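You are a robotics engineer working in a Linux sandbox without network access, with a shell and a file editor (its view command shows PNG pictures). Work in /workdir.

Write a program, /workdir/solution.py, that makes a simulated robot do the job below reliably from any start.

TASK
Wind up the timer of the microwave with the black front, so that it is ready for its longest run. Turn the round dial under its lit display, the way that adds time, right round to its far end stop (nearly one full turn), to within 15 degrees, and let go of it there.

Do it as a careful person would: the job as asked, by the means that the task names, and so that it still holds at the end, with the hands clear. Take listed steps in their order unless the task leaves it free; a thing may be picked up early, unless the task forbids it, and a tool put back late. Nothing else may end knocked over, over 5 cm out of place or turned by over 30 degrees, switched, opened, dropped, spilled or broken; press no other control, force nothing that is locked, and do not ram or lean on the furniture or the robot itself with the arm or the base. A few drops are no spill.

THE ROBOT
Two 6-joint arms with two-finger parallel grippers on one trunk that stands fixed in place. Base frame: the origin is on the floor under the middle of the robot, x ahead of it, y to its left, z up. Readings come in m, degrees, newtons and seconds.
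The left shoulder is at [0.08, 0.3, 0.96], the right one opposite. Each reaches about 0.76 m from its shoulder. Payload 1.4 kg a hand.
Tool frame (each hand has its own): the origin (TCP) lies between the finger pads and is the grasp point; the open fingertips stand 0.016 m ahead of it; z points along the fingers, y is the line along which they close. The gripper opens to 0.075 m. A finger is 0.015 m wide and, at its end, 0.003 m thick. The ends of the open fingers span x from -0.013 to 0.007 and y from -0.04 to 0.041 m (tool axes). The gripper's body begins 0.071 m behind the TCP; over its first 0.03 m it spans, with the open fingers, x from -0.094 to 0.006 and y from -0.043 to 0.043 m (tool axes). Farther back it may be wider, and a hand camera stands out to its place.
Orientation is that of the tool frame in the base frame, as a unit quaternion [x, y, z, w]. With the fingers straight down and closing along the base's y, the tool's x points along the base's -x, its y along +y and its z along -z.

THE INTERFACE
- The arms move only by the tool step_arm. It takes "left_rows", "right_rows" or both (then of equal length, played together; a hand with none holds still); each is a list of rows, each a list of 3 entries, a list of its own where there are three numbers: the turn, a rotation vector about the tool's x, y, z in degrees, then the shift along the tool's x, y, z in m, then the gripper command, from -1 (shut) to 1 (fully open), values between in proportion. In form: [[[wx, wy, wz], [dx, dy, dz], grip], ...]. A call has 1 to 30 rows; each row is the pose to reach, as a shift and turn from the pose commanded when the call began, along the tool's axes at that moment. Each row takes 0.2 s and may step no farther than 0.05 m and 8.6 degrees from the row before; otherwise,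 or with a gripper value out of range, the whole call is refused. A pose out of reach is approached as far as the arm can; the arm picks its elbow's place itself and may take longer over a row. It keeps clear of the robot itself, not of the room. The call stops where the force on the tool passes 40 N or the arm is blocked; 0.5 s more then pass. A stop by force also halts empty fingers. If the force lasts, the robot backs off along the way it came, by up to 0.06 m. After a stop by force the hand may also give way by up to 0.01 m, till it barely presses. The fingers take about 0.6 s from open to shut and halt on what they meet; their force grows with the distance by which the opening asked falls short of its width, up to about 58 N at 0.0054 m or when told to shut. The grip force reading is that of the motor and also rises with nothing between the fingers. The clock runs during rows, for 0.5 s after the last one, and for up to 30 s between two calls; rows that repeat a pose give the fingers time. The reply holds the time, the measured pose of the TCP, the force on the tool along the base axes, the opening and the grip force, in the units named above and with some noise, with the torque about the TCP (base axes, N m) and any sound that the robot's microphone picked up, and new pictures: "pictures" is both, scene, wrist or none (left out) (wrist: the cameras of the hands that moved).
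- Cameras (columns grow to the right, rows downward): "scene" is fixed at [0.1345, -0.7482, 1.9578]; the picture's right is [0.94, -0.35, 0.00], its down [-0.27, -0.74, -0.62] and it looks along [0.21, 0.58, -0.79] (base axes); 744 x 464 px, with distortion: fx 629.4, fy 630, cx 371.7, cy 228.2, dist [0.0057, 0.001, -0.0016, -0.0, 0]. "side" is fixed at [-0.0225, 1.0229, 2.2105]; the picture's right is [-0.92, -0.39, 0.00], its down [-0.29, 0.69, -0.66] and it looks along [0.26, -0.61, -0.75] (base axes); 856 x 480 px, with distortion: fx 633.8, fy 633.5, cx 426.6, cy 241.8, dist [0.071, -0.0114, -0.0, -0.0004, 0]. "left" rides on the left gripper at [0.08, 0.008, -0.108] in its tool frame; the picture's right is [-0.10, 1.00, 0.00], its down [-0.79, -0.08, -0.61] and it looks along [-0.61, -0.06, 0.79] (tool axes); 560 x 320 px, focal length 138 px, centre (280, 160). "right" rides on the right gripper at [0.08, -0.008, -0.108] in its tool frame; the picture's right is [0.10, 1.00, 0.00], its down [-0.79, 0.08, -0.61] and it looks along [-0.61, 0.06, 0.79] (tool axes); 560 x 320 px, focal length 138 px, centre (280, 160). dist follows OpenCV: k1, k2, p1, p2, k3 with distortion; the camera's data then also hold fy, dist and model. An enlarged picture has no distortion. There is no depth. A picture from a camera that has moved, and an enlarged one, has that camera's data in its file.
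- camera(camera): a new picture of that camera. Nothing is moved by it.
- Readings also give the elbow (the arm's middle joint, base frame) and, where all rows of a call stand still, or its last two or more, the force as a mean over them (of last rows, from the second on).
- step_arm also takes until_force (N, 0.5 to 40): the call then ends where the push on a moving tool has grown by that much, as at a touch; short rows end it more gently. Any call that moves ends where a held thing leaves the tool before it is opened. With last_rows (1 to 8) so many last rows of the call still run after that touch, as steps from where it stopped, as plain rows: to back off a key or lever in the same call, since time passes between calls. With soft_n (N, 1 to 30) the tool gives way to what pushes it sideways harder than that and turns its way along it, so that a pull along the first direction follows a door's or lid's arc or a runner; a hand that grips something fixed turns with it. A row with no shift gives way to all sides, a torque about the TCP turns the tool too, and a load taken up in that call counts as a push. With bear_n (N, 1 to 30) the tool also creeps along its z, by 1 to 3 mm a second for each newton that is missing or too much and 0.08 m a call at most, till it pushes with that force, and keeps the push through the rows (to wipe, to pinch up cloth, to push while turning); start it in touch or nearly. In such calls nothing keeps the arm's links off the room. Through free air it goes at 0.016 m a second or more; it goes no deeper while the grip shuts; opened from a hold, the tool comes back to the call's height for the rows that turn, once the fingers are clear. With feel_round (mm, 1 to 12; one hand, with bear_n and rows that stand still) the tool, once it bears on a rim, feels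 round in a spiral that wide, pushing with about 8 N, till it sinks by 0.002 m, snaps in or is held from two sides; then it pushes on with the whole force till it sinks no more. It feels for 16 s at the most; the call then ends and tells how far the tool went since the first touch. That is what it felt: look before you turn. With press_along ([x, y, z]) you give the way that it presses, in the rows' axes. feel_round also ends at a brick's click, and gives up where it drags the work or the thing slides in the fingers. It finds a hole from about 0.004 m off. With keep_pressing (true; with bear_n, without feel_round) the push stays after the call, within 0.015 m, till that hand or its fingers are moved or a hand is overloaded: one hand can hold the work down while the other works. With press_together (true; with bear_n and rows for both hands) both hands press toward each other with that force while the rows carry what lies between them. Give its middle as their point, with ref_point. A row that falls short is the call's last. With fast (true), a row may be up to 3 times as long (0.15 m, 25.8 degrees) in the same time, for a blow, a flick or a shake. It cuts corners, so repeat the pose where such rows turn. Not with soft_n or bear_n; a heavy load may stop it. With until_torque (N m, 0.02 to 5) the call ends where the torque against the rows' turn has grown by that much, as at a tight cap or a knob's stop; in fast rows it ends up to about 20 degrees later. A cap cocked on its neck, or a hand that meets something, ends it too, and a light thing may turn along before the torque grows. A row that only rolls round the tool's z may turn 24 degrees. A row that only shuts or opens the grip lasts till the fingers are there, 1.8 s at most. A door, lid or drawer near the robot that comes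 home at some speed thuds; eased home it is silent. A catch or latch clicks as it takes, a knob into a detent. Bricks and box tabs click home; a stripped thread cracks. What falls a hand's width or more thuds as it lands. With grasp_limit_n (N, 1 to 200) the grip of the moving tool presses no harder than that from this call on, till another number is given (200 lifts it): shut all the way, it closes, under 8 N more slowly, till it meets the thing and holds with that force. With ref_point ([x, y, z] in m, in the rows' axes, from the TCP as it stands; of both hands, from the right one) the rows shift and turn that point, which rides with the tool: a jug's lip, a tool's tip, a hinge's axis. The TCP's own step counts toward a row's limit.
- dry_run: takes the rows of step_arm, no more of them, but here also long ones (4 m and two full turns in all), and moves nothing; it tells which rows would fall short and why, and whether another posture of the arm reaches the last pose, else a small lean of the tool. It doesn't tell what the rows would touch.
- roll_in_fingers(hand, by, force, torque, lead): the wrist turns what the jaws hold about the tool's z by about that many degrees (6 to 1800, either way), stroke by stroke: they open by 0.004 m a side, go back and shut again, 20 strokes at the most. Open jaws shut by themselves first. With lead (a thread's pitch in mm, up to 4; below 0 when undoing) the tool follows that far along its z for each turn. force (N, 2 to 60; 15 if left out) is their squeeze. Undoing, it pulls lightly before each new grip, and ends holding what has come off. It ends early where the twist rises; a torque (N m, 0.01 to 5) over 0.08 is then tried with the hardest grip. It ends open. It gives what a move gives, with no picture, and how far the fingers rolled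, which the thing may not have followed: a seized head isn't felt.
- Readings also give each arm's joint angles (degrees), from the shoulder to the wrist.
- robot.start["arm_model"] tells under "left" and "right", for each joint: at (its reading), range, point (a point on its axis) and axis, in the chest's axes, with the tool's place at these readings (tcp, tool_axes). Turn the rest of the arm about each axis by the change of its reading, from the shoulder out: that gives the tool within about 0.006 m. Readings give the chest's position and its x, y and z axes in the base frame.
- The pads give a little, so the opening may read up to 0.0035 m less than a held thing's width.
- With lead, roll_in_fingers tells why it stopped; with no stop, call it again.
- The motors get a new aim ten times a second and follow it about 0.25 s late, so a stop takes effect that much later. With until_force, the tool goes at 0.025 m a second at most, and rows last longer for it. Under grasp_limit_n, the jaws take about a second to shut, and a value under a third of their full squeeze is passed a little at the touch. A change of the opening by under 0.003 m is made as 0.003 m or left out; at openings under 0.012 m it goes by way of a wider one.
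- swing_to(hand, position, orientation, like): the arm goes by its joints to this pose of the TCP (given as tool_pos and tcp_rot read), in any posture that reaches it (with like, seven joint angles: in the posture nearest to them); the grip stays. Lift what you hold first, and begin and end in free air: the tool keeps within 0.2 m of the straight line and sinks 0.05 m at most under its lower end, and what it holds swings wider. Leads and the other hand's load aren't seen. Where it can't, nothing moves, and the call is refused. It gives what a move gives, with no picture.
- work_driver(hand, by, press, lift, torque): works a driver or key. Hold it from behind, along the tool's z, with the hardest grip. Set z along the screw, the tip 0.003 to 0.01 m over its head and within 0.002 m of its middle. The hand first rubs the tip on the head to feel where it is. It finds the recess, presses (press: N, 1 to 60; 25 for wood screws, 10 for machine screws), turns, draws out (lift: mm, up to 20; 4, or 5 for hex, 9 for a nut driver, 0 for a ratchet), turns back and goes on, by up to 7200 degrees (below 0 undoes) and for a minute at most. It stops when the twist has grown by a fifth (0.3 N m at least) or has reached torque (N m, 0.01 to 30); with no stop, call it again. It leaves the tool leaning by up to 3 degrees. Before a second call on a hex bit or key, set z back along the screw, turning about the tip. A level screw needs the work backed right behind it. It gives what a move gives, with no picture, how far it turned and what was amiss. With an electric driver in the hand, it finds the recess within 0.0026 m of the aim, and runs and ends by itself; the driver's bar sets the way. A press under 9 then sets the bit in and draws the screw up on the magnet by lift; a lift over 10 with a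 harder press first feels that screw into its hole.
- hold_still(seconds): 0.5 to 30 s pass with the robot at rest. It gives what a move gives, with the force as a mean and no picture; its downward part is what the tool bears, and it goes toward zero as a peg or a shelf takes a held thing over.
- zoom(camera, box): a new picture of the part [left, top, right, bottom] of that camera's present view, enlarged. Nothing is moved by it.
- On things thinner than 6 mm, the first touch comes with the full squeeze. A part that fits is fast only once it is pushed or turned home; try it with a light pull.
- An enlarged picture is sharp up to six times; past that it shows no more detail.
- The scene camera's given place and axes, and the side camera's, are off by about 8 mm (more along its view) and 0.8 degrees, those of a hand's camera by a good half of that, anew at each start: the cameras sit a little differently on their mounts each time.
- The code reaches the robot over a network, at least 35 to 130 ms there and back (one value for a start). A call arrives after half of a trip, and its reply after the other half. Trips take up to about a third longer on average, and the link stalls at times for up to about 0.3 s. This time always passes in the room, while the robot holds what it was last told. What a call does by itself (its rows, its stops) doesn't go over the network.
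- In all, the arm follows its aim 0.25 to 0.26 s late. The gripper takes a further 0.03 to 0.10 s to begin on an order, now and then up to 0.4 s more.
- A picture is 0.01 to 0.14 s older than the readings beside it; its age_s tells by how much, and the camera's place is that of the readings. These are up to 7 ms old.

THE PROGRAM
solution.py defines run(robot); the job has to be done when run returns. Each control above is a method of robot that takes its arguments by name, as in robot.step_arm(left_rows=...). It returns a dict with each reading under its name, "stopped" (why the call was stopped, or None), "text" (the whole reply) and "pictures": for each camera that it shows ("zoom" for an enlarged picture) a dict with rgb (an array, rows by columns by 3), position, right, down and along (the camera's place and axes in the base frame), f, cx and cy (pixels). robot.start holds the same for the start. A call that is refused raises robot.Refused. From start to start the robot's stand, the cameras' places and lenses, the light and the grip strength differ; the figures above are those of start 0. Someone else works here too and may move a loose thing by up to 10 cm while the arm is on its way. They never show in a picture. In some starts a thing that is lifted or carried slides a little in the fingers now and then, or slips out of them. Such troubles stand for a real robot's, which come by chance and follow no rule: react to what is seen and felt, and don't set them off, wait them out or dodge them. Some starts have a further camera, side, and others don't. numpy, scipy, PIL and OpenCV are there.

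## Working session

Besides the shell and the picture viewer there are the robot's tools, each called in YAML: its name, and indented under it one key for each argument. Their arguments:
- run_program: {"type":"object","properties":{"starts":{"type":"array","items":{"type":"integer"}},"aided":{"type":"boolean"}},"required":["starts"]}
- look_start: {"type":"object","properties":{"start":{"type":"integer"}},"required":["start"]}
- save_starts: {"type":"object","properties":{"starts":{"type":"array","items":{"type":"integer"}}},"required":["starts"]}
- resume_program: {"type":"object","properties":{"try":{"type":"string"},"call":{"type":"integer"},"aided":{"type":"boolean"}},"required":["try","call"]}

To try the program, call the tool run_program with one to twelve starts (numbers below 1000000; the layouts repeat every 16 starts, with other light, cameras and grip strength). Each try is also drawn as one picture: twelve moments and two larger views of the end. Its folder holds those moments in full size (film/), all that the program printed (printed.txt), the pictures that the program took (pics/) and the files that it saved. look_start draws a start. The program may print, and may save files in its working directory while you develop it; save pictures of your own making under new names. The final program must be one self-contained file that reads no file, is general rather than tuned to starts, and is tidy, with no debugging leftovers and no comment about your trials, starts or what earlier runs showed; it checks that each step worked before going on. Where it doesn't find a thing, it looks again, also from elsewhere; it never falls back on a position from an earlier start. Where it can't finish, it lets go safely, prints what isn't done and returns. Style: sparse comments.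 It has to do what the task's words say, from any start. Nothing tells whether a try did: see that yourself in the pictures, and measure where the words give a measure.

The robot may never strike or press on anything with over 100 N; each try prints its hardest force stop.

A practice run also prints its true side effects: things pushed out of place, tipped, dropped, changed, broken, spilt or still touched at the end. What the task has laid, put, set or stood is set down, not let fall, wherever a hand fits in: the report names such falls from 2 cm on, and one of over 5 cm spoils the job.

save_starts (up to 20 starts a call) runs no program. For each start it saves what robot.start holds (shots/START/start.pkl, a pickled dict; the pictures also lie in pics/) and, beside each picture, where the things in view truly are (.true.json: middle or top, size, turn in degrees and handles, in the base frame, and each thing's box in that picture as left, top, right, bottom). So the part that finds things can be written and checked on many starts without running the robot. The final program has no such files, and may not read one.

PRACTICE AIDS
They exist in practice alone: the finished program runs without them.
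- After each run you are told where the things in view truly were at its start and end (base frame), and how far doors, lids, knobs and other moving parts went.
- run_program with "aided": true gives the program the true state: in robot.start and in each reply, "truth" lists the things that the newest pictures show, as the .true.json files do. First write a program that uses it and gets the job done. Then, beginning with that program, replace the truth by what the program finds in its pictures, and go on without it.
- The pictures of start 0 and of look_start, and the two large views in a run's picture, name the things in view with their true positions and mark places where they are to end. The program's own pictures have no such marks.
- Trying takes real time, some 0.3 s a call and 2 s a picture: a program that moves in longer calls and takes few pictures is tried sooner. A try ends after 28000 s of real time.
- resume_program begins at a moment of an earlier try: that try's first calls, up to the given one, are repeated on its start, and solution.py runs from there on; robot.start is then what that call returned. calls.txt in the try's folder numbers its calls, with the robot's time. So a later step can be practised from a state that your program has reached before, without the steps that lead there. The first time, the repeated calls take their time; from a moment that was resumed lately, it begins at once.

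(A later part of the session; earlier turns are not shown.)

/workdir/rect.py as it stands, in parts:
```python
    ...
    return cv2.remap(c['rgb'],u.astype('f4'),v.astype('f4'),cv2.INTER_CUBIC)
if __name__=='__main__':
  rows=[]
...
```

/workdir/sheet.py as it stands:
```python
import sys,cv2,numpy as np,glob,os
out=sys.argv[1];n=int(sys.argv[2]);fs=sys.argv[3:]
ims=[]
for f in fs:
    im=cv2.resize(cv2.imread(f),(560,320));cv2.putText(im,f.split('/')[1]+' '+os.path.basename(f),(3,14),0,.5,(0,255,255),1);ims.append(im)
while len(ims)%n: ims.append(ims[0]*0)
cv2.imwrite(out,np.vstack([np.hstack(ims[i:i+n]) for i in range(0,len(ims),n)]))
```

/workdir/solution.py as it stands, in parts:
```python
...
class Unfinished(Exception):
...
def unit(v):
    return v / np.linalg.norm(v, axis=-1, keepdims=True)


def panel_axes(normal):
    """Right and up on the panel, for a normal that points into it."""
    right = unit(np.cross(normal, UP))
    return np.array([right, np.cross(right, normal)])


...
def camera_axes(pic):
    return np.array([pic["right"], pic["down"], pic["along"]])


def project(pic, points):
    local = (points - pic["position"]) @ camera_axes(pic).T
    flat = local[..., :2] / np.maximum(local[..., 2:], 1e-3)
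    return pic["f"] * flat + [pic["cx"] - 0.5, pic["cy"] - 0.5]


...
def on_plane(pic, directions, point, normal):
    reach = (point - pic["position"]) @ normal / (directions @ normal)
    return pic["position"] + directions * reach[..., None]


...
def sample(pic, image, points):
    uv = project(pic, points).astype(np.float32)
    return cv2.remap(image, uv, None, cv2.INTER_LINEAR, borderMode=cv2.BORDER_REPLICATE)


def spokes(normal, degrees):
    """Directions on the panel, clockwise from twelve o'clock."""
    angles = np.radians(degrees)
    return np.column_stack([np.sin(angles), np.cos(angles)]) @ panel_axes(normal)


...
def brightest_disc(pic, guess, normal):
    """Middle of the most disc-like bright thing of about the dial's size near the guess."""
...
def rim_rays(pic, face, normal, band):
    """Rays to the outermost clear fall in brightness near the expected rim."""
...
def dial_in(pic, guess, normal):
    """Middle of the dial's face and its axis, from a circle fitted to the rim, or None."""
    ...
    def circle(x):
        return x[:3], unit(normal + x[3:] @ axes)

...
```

```bash
cd /workdir; sed -n '1,112p' runs/005_start6/printed.txt | sed 's/  */ /g' | cut -c1-190; python3 sheet.py s.png 3 $(ls runs/005_start6/pics/*.png | tail -n +6 | sed -n '1p;7,23p')
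```

```text
coarse scene [ 0.70277692 -0.02017514 1.05492697]
 t 1.3 p [ 387.5 -303.6 949.5] lag [-1.1 -0.6 -4.6] j6 -0.3 F [ 0.8 -0.6 -3. ] M [-0.03 -0.04 0.01] w 0.075 0.0 
 t 3.1 p [ 398. -302.9 1102.6] lag [-0.6 0.1 -1.5] j6 -0.2 F [-1.6 0.3 -1.6] M [-0.03 -0.04 -0.04] w 0.075 0.1 
 t 5.5 p [ 435.2 -138.4 1263.9] lag [-0.7 -2.1 -1. ] j6 0.4 F [-3. -0.7 -5.7] M [ 0. -0.11 -0.06] w 0.075 0.1 
 shift(cam axes) [-3.3 -2.7 8.3] 8 9
 t 9.1 p [ 550.9 -23.2 1081.9] lag [-1.9 -3. -3. ] j6 99.8 F [-3.8 -4.3 0. ] M [-0.1 0.08 0.07] w 0.075 0.0 
hand [ 0.66952544 -0.00732175 1.09649495]
 rim 177 [ 696.5 -12. 1090.8] [-1.1 5. ]
 face in tool [ 11.8 8.8 145.6]
 pointer 2 87.3 -0.4
 t 10.7 p [ 620. -11.3 1095.3] lag [-3.6 -1.8 6.5] j6 99.1 F [-7.1 -4.3 -0.2] M [ 0.09 -0.04 -0.05] w 0.075 0.3 
 rim 151 [ 694.6 -13. 1085.3] [-3. 4.7]
 face in tool [ -3.4 -12.6 74.2]
 pointer 3 114.8 -0.1
 t 11.7 p [ 647.9 -11.4 1088.8] lag [-3.8 -1.5 5.3] j6 98.6 F [-7.2 -5.1 -0.4] M [ 0.05 -0.06 -0.02] w 0.075 0.1 
 rim 145 [ 692.1 -12. 1083.8] [-3.2 4.4]
 face in tool [-0.9 -7.5 43.9]
 pointer 4 110.0 0.3
stroke 0
 t 14.9 p [ 648.8 -12.1 1084.1] lag [-0.6 -2.1 4.9] j6 9.6 F [-6.3 -4.8 -0.6] M [ 0.09 -0.07 0.08] w 0.075 0.1 
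 rim 150 [ 695. -4.8 1088.2] [-2.2 9.9]
 face in tool [ 0.9 8.9 46.1]
 pointer 14 11.9 10.0
 t 16.0 p [ 663.1 -4.1 1080.4] lag [-2.1 -1.5 1.8] j6 7.8 F [-8.5 -5.2 -0.7] M [ 0.01 -0.01 0.01] w 0.075 0.0 
 t 16.8 p [ 667. -3.2 1084.9] lag [-1.8 -1.2 3.8] j6 7.8 F [-5.7 -3.9 -1.5] M [ 0.05 -0.08 -0.01] w 0.075 0.1 
 rim 163 [ 694.2 -6.9 1087.5] [-3.2 8.5]
 face in tool [-0.3 -2.6 27.5]
 pointer 13 20.7 11.8
 t 17.8 p [ 678.3 -2.8 1086.7] lag [-2.5 -0.4 4.4] j6 7.8 F [-10.1 -5.6 -1.7] M [ 0.06 -0.07 -0.06] w 0.075 0.1 
 rim 147 [ 693.1 -8. 1086.4] [-2.7 5.1]
 face in tool [ 0.9 -4.9 14.8]
 pointer 12 17.2 12.5
 t 19.0 p [ 689.5 -4.3 1086.6] lag [-3.1 -0.6 4.9] j6 7.8 F [-3.4 -1.8 -0.1] M [ 0.06 -0.04 0.15] w 0.0749 0.1 
 t 19.8 p [ 690. -4.3 1086.4] lag [-4.9 -0.6 5.3] j6 7.8 F [-13.1 -6.4 -0.9] M [ 0.09 -0.02 0.39] w 0.0748 0.1 
 rim 71 [ 705.2 13.4 1136. ] [4.3 9.3]
 t 25.6 p [ 690.5 -1.7 1087.8] lag [-4.4 2. 6.7] j6 7.8 F [-6.2 -2.5 1. ] M [0.03 0.03 0.39] w 0.0531 10.3 
 t 26.4 p [ 690.5 -1.7 1087.8] lag [-4.4 2. 6.7] j6 7.8 F [-6.3 -2.8 1.8] M [0.02 0.06 0.4 ] w 0.0531 10.4 
 rim 51 [ 703.1 3.3 1134.5] [-2.2 6.5]
 t 28.3 p [ 690.3 -2. 1083.8] lag [-4.6 1.7 2.7] j6 16.5 F [-3.6 0.4 1.3] M [-0.2 -0.05 0.39] w 0.0517 11.7 
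 t 29.8 p [ 690.5 -1.1 1077.8] lag [-4.4 2.6 -3.3] j6 29.6 F [-5. -0.7 0.5] M [ 0.21 -0.09 0.37] w 0.0473 14.3 
 t 31.3 p [ 690.7 0.5 1074.8] lag [-4.2 4.2 -6.3] j6 40.0 F [-1.6 2.2 1. ] M [-0.16 0.14 0.05] w 0.0421 8.5 heard: click
 t 32.8 p [ 690.5 2.5 1074.7] lag [-4.4 6.2 -6.4] j6 50.4 F [-6.1 0. 0.4] M [-0.18 -0.15 0.09] w 0.0407 16.1 
 t 33.8 p [ 690.3 3.7 1076.5] lag [-4.6 7.4 -4.6] j6 62.3 F [-11.4 -1.9 0.5] M [-0.08 -0.13 -0.18] w 0.0407 16.4 
 t 34.8 p [ 689.9 4.2 1078.7] lag [-5. 7.9 -2.4] j6 73.6 F [-2.7 1.8 1.4] M [-0.22 0.05 -0.11] w 0.0407 16.1 heard: click
 t 35.8 p [ 689.2 4.7 1080.2] lag [-5.7 8.4 -0.9] j6 84.4 F [-7.2 -2.5 2.7] M [-0.22 0.12 -0.11] w 0.0407 15.4 
 t 36.8 p [ 688.9 4.6 1082.2] lag [-6. 8.3 1.1] j6 95.5 F [-11.6 -3. 1.2] M [-0.2 0.17 -0.02] w 0.0407 15.2 
 rim 168 [ 692.1 -14.4 1080.6] [-4.2 5.2]
 face in tool [-18.9 0.8 3.7]
 pointer 70 8.9 6.0
 t 38.0 p [ 687.1 1.9 1096.8] lag [-7.8 5.6 15.7] j6 95.5 F [-17.5 -6.4 2.2] M [-0.57 1.22 0.26] w 0.0743 0.0 heard: click
 rim 173 [ 690.6 -11.9 1079.1] [-2.1 4.5]
 face in tool [-16.4 -15.5 2.1]
 pointer 90 65.3 1.8
 t 39.4 p [ 658.4 -2. 1068. ] lag [ 3.2 0.2 -8.9] j6 95.7 F [ 8.1 4. -1.2] M [-0.09 0.11 0.02] w 0.0748 0.1 
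 t 40.2 p [ 654.9 -0.4 1076.2] lag [ 2.6 0.9 -7.9] j6 95.7 F [ 5.5 3.4 -0.5] M [-0.08 0.03 0.06] w 0.0748 0.1 
 rim 166 [ 688.1 -9.5 1085.2] [-1.8 5. ]
 face in tool [-7. 7.1 34.2]
 pointer 91 63.9 -1.0
stroke 1
 t 43.2 p [ 645.6 -9.4 1078. ] lag [ 0. -1.8 -1.1] j6 8.0 F [-6.6 -4.1 -1.4] M [ 0.05 0.03 -0.02] w 0.0748 0.1 
 rim 161 [ 693.8 -5.7 1089.2] [-1.8 8.8]
 face in tool [-5.2 6.4 48.9]
 pointer 83 34.7 9.0
 t 44.4 p [ 659.6 -3.5 1090.8] lag [-3.5 -0.2 6.7] j6 8.0 F [-8.2 -4.1 -0.9] M [ 0.05 -0.08 -0.03] w 0.0748 0.2 
 t 45.2 p [ 666.1 -3.5 1082.7] lag [-2.7 0.5 4.4] j6 8.0 F [-6.7 -3.4 0.4] M [ 0.02 -0.02 -0.01] w 0.0748 0.0 
 rim 164 [ 694. -8.4 1087.4] [-3.5 7.9]
 face in tool [-2.4 -3.3 28.4]
 pointer 83 15.9 12.0
 t 46.2 p [ 677.4 -5.1 1084.7] lag [-3.3 -0.7 5. ] j6 8.0 F [-6.2 -2. -1. ] M [ 0.05 -0.08 -0.05] w 0.0748 0.1 
 rim 148 [ 693. -7.9 1086.8] [-2.6 5.4]
 face in tool [-0.8 -2.1 15.8]
 pointer 254 13.2 -0.4
 t 47.4 p [ 689.3 -4.2 1088.2] lag [-3. 0.2 6.7] j6 8.0 F [ 0.2 -0.4 -1.6] M [-0.03 -0.01 -0.04] w 0.0748 0.1 
 t 48.1 p [ 689.9 -4.7 1087.2] lag [-3.9 0.5 6.8] j6 8.0 F [-12.5 -8.1 -1.1] M [ 0.06 -0.1 0.01] w 0.0746 0.0 
 rim 63 [ 683.5 6.4 1111.1] [1.4 5.9]
 t 53.9 p [ 689.8 -5.6 1087.8] lag [-4. -0.4 7.4] j6 7.9 F [-10.2 -6. -0.7] M [-0.01 -0.02 0.38] w 0.0451 10.1 
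 t 54.7 p [ 689.8 -5.6 1087.8] lag [-4. -0.4 7.4] j6 7.9 F [-10.3 -5.4 -1. ] M [0.02 0.04 0.34] w 0.0451 10.1 
 t 56.6 p [ 690.4 -6. 1084.5] lag [-3.4 -0.8 4.1] j6 17.1 F [-3.2 0.6 2.7] M [-0.23 -0.01 0.39] w 0.0441 13.0 
 t 58.1 p [ 690.2 -5.8 1080.6] lag [-3.6 -0.6 0.2] j6 28.7 F [-2.4 1.8 2. ] M [-0.15 0.01 0.03] w 0.0412 16.0 
 t 59.1 p [ 690.1 -5.7 1080.5] lag [-3.7 -0.5 0.1] j6 39.8 F [-6.6 -0.3 0.9] M [-0.22 -0.04 0.07] w 0.0412 16.2 heard: click
 t 60.1 p [ 690.1 -5.6 1080.6] lag [-3.7 -0.4 0.2] j6 50.7 F [-5.1 0.9 1.5] M [-0.33 -0.08 -0.06] w 0.0412 16.1 
 t 61.1 p [ 689.8 -5.5 1080.4] lag [-4. -0.3 0. ] j6 62.9 F [-6.1 0.3 2.1] M [-0.21 0.26 -0.14] w 0.0412 16.6 
 t 62.1 p [ 689.5 -5.2 1080.5] lag [-4.3 0. 0.1] j6 73.1 F [-9.7 -2.9 0.5] M [-0.23 0.01 -0.04] w 0.0412 16.3 heard: click
 t 63.1 p [ 689.2 -5.3 1080.6] lag [-4.6 -0.1 0.2] j6 84.3 F [-12.5 -3.4 0.6] M [-0.13 0.11 -0.06] w 0.0412 16.7 
 t 64.1 p [ 688.8 -5.5 1080.6] lag [-5. -0.3 0.2] j6 95.4 F [-16.3 -5.7 2.6] M [-0.29 0.4 0. ] w 0.0412 16.2 
 rim 152 [ 692.2 -13.3 1080.4] [-4. 5.1]
 face in tool [-7.6 0.6 3.9]
 pointer 173 90.7 1.7
 t 65.3 p [ 686.5 -8.2 1094.7] lag [-7.3 -3. 14.3] j6 95.8 F [-21.7 -7.8 3.7] M [-0.64 1.46 0.3 ] w 0.0745 0.2 heard: click
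 rim 170 [ 690.6 -11.2 1079.1] [-2. 4.4]
 face in tool [ -5.4 -15.2 2.7]
 pointer 178 105.4 2.4
 t 66.7 p [ 658. -5.7 1065.7] lag [ 3.9 -1.8 -9.9] j6 96.0 F [ 2.2 2.8 -1.6] M [-0.07 0. -0.04] w 0.075 0.0 
 t 67.4 p [ 654.4 -3.9 1073.2] lag [ 3.2 -1.7 -11.2] j6 95.9 F [ 6.3 3.2 -1.9] M [-0.02 0.03 -0.04] w 0.075 0.1 
 rim 170 [ 687.8 -9.2 1085.5] [-1.8 5.2]
 face in tool [-2.3 9.4 34.7]
 pointer 179 135.9 0.7
stroke 2
 t 70.4 p [ 645.1 -8.6 1078.2] lag [-0.2 -1.2 -0.7] j6 7.4 F [-5.9 -4.4 -1.5] M [ 0.09 -0.05 0.09] w 0.075 0.0 
 rim 165 [ 693.9 -5.5 1089.7] [-1.5 8.7]
 face in tool [-5.1 5.8 49.7]
 pointer 183 97.8 0.1
 t 71.6 p [ 658.8 -3.6 1088.9] lag [-4.7 0.2 4.9] j6 7.5 F [-9.2 -5.7 -0.8] M [ 0.05 -0.04 -0.07] w 0.075 0.0 
 t 72.4 p [ 666.5 -5.3 1083.9] lag [-3.4 -0.9 3.9] j6 7.5 F [-7.4 -5.9 -0.2] M [ 0.01 -0.07 -0.08] w 0.075 0.1 
 rim 143 [ 693.4 -7.9 1087.5] [-2.1 5.4]
 face in tool [-0.8 -1.5 27.2]
 pointer 182 74.0 8.8
 t 73.4 p [ 678.8 -4.8 1086.4] lag [-3. -0.1 4.9] j6 7.5 F [-12. -7.5 -1.9] M [ 0.03 -0.09 -0.08] w 0.075 0.0 
 rim 57 [ 677.6 7.2 1103.3] [ 0.6 12.4]
 t 74.6 p [ 689.1 -5.6 1087.1] lag [-3.3 -0.7 4.8] j6 7.5 F [-8.9 -4.1 -1. ] M [-0.02 -0.06 -0.06] w 0.075 0.1 
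 t 75.4 p [ 690. -5.4 1087.2] lag [-4.2 -0.9 4.6] j6 7.5 F [-9.9 -4.7 0.8] M [-0.04 0.05 0.26] w 0.0748 0.0 
 rim 61 [ 681. 6.1 1108. ] [-7. 3.5]
```

View /workdir/s.png

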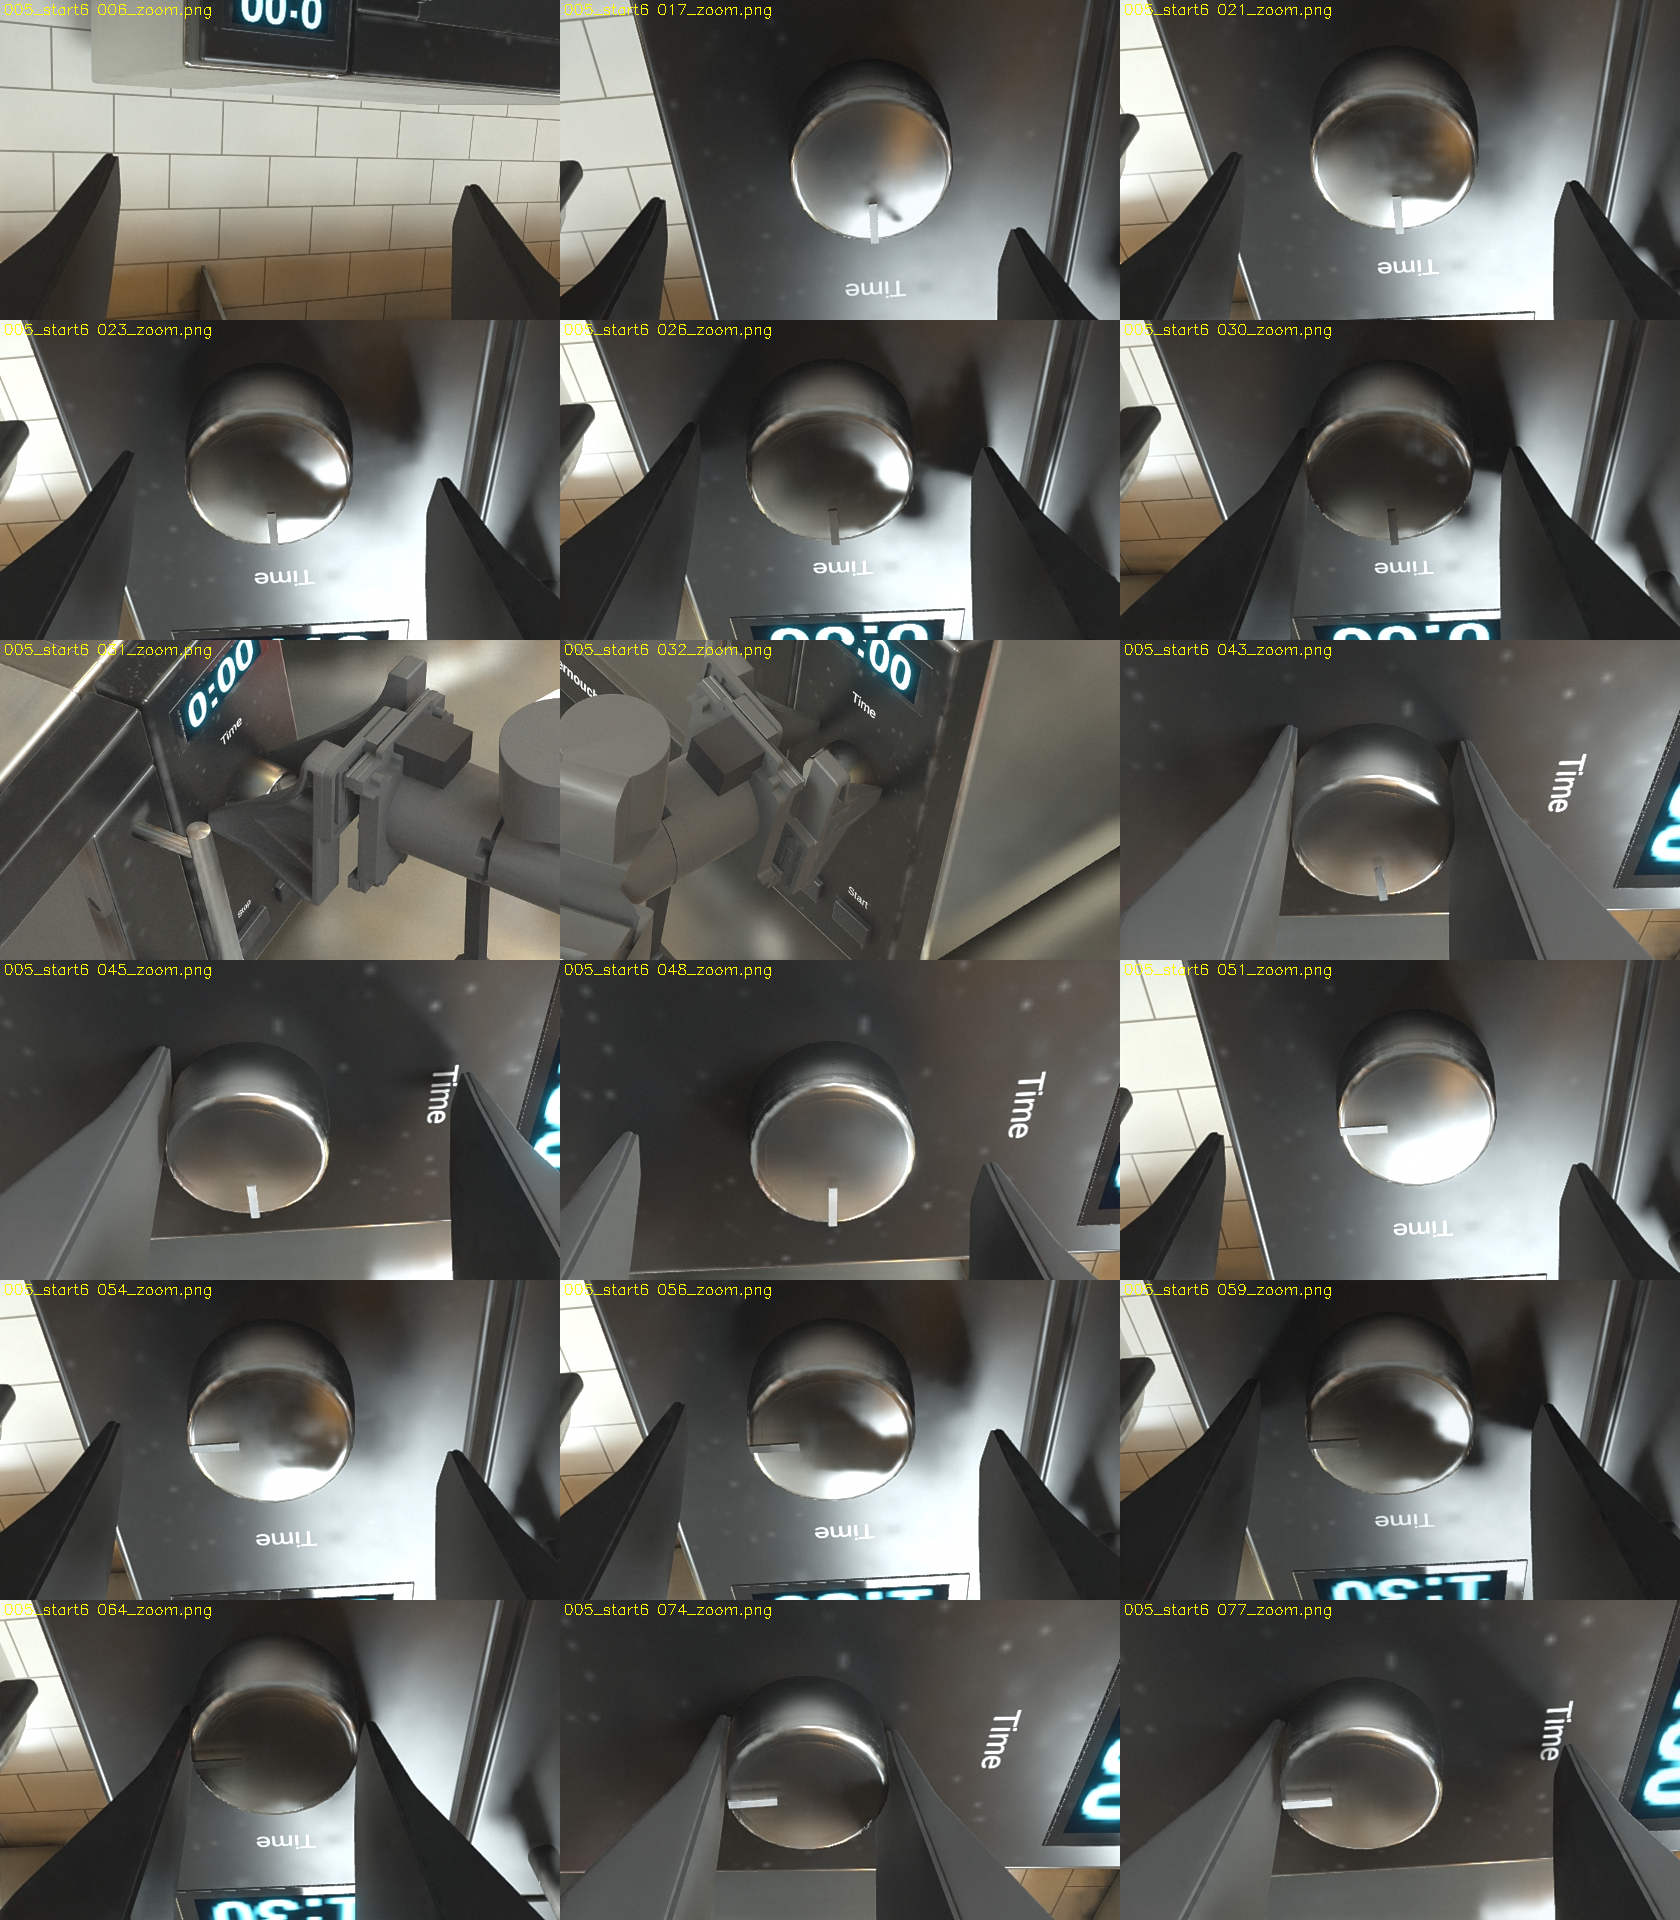

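```bash
cd /workdir; cat > t5.py <<'E'
import solution as S
from solution import *
import json,glob,time
S.DIAL_RADIUS=R=0.0198
def load(f,shift=(0,0,0)):
    c={k:(np.array(v) if isinstance(v,list) else v) for k,v in json.load(open(f[:-4]+'.json')).items()}
    c['rgb']=cv2.imread(f)[...,::-1].copy();c['position']=c['position']+np.array(shift)/1000@camera_axes(c);return c
if __name__=='__main__':
  n=unit(np.array([1,-.035,.087]));ims=[]
  for i in (12,15,17,21,23,45,48,51,54,56):
    c=load(f'runs/005_start6/pics/{i:03d}_zoom.png',(-3.3,-2.7,8.3))
    print(i,end='');t=time.time();dial_in(c,np.array([.692,-.008,1.086]),n);t=time.time()-t
    x=brightest_disc(c,np.array([.692,-.008,1.086]),n)
    for band in (.003,.0015):
        edge=rim_rays(c,x,n,band)
        fit=least_squares(lambda x:1000*(np.linalg.norm(on_plane(c,edge,x,n)-x,axis=1)-R),x,loss='cauchy',f_scale=.3,x_scale='jac');x=fit.x
    print('     fixed',(abs(fit.fun)<.5).sum(),np.round(x*1000,1),round(t,2))
    tow=panel_axes(n)@(c['position']-x);a0=np.degrees(np.arctan2(*tow))
    deg=np.arange(-180,180,.4);radii=R+np.arange(-.004,.004,.00005)
    g=x+spokes(n,a0+deg)[:,None]*radii[:,None]
    im=sample(c,c['rgb'],g).transpose(1,0,2).copy()
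    P=(on_plane(c,edge,x,n)-x)@panel_axes(n).T
    for p in P:
        cv2.circle(im,(int(((np.degrees(np.arctan2(*p))-a0+180)%360)/.4),int((np.hypot(*p)-radii[0])/.00005)),1,(255,0,0))
    im[80,::4]=(0,255,0);cv2.putText(im,str(i),(2,15),0,.5,(255,255,0));ims.append(im[:160])
  cv2.imwrite('s.png',np.hstack([np.vstack(ims[:5]),np.vstack(ims[5:])])[...,::-1])
E
python3 t5.py
```

```text
Traceback (most recent call last):
  File "/workdir/t5.py", line 11, in <module>
    c=load(f'runs/005_start6/pics/{i:03d}_zoom.png',(-3.3,-2.7,8.3))
  File "/workdir/t5.py", line 6, in load
    c={k:(np.array(v) if isinstance(v,list) else v) for k,v in json.load(open(f[:-4]+'.json')).items()}
                                                                         ~~~~^^^^^^^^^^^^^^^^
FileNotFoundError: [Errno 2] No such file or directory: 'runs/005_start6/pics/012_zoom.json'
```

View /workdir/s.png

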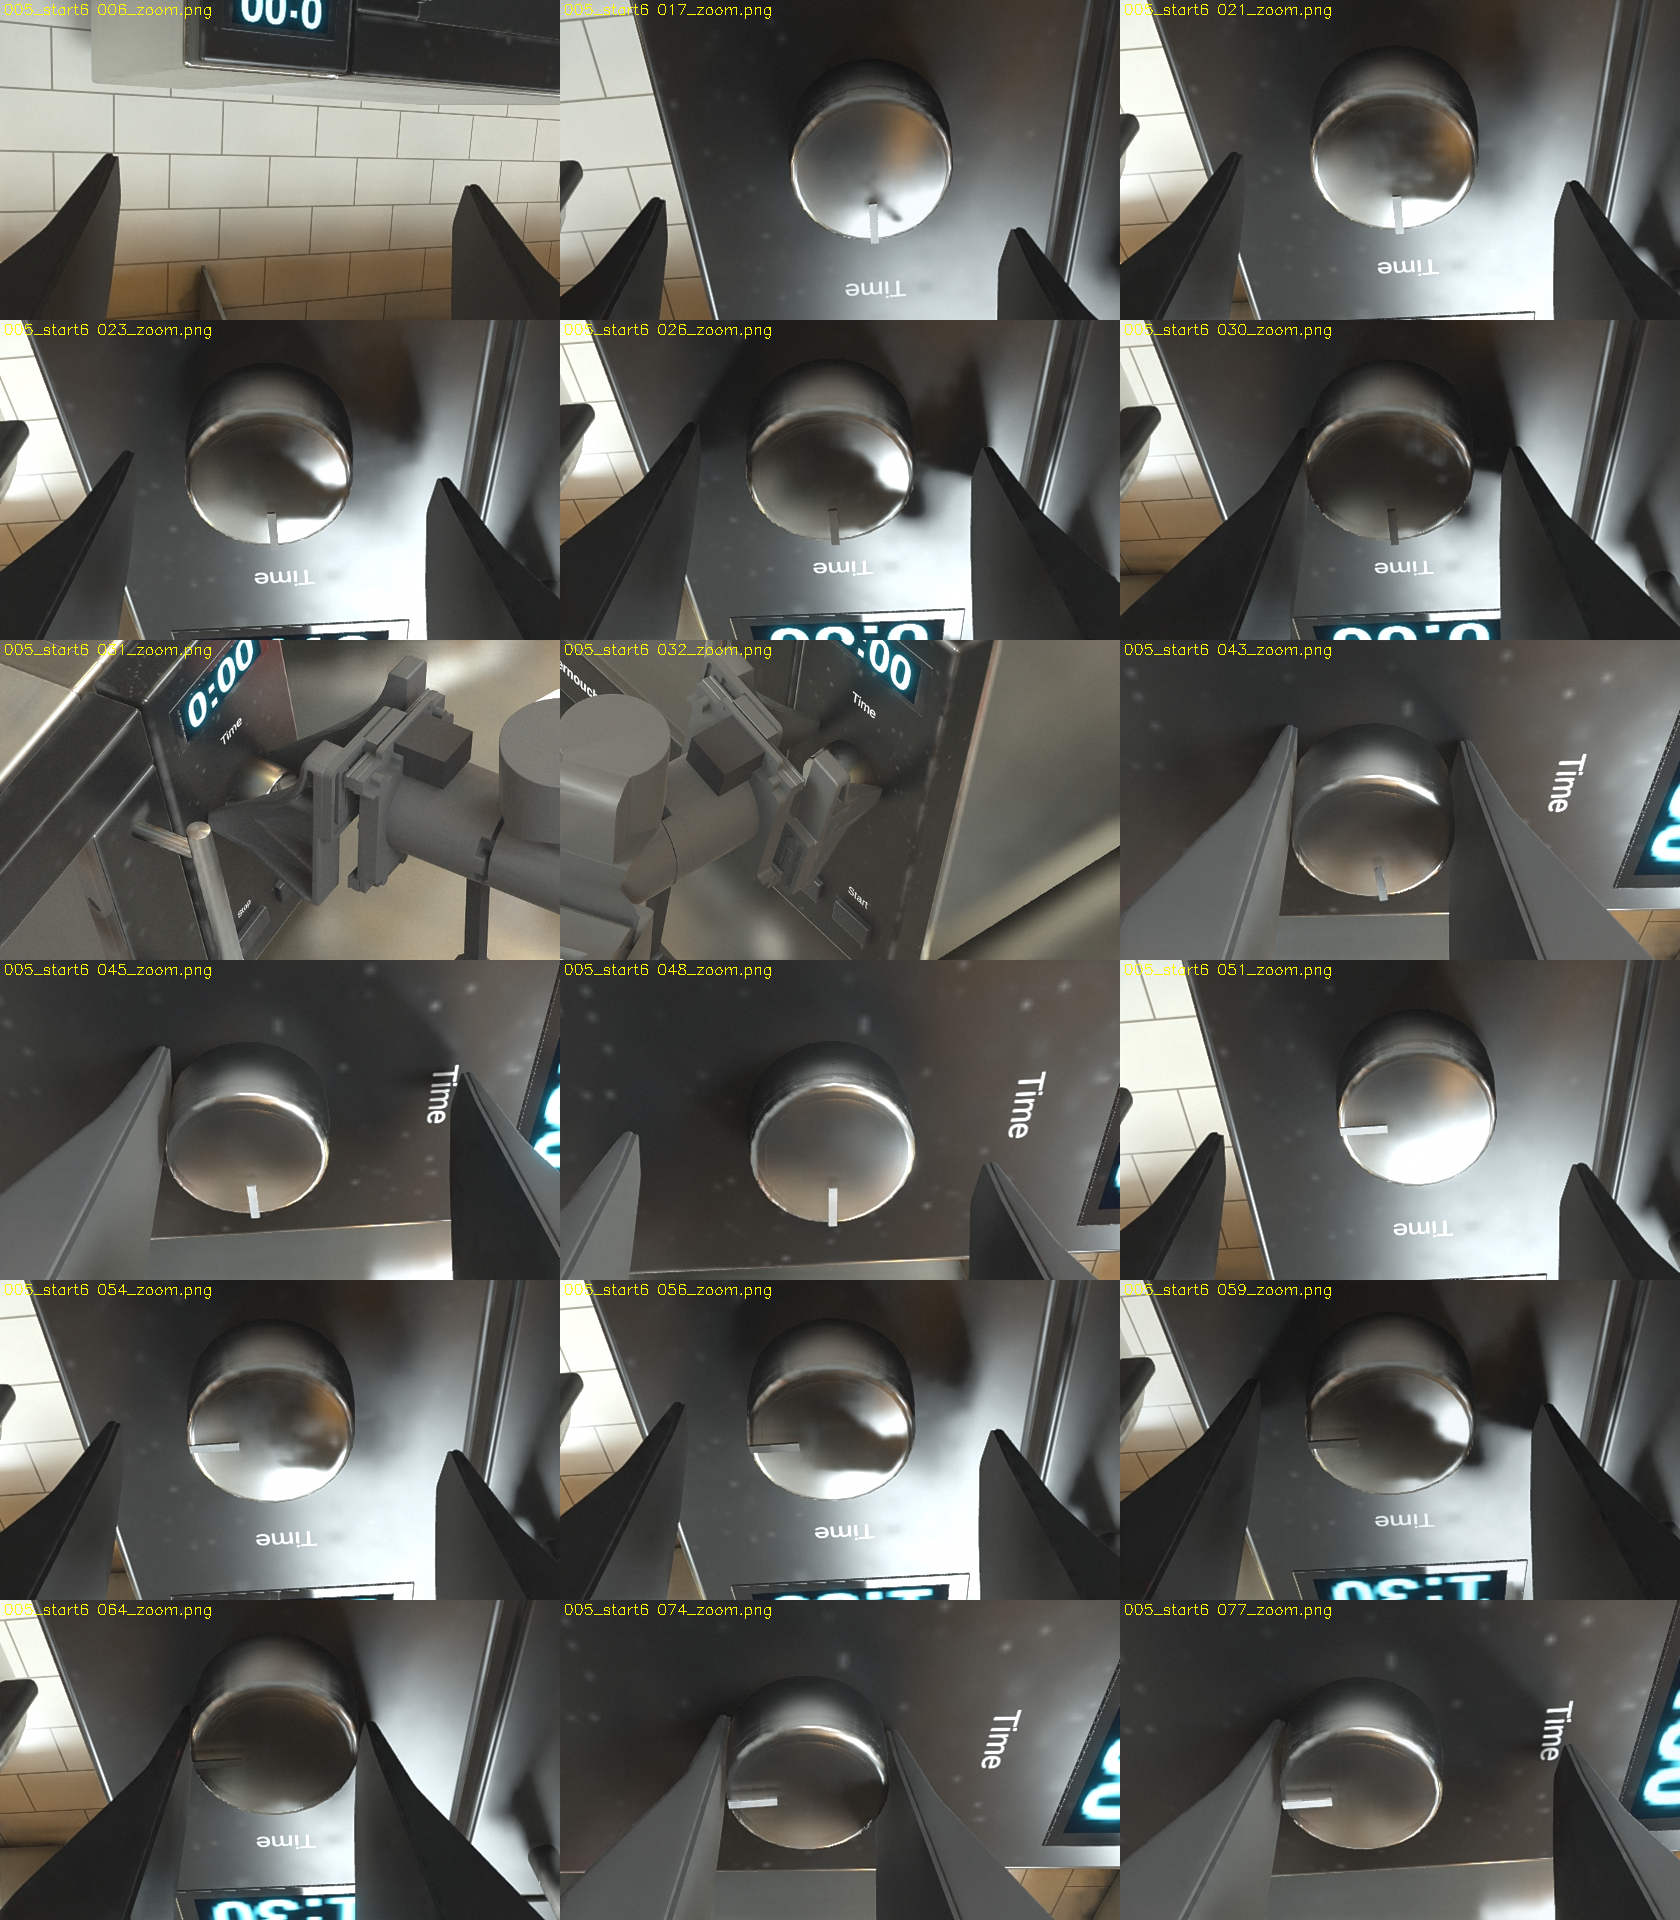

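```bash
cd /workdir; ls runs/005_start6/pics/01*.png; sed -i 's/(12,15,17/(13,15,17/' t5.py; python3 t5.py
```

```text
runs/005_start6/pics/010_zoom.png
runs/005_start6/pics/013_zoom.png
runs/005_start6/pics/015_zoom.png
runs/005_start6/pics/017_zoom.png
13   rim 151 [ 690.3  -11.  1085.5] [-3.1  4.7]
     fixed 161 [ 690.   -11.  1085.5] 0.09
15   rim 156 [ 688.9   -9.5 1083.9] [-7.1  4.2]
     fixed 164 [ 688.5  -10.1 1083.7] 0.08
17   rim 153 [ 691.5   -4.9 1086. ] [-2.2  9.9]
     fixed 152 [ 690.6   -4.9 1086.2] 0.08
21   rim 163 [ 691.3   -6.7 1085.4] [-3.1  8.5]
     fixed 141 [ 689.9   -6.6 1084.9] 0.08
23   rim 148 [ 690.4   -7.7 1084.3] [-2.7  5.2]
     fixed 147 [ 690.2   -7.7 1084.2] 0.08
45   rim 172 [ 688.1   -9.6 1079.2] [-2.2  4.5]
     fixed 172 [ 687.9   -9.5 1079.2] 0.08
48   rim 164 [ 684.9   -7.4 1084.8] [-1.9  5. ]
     fixed 164 [ 685.    -7.4 1084.8] 0.07
51   rim 165 [ 690.4   -5.6 1086.8] [-2.   8.8]
     fixed 149 [ 689.4   -5.6 1086.7] 0.08
54   rim 166 [ 691.    -8.1 1085.2] [-3.4  7.9]
     fixed 143 [ 690.    -8.1 1084.8] 0.08
56   rim 57 [ 666.9    4.4 1092.5] [5.1 4.3]
     fixed 53 [ 665.2    4.3 1090.1] 0.09
```

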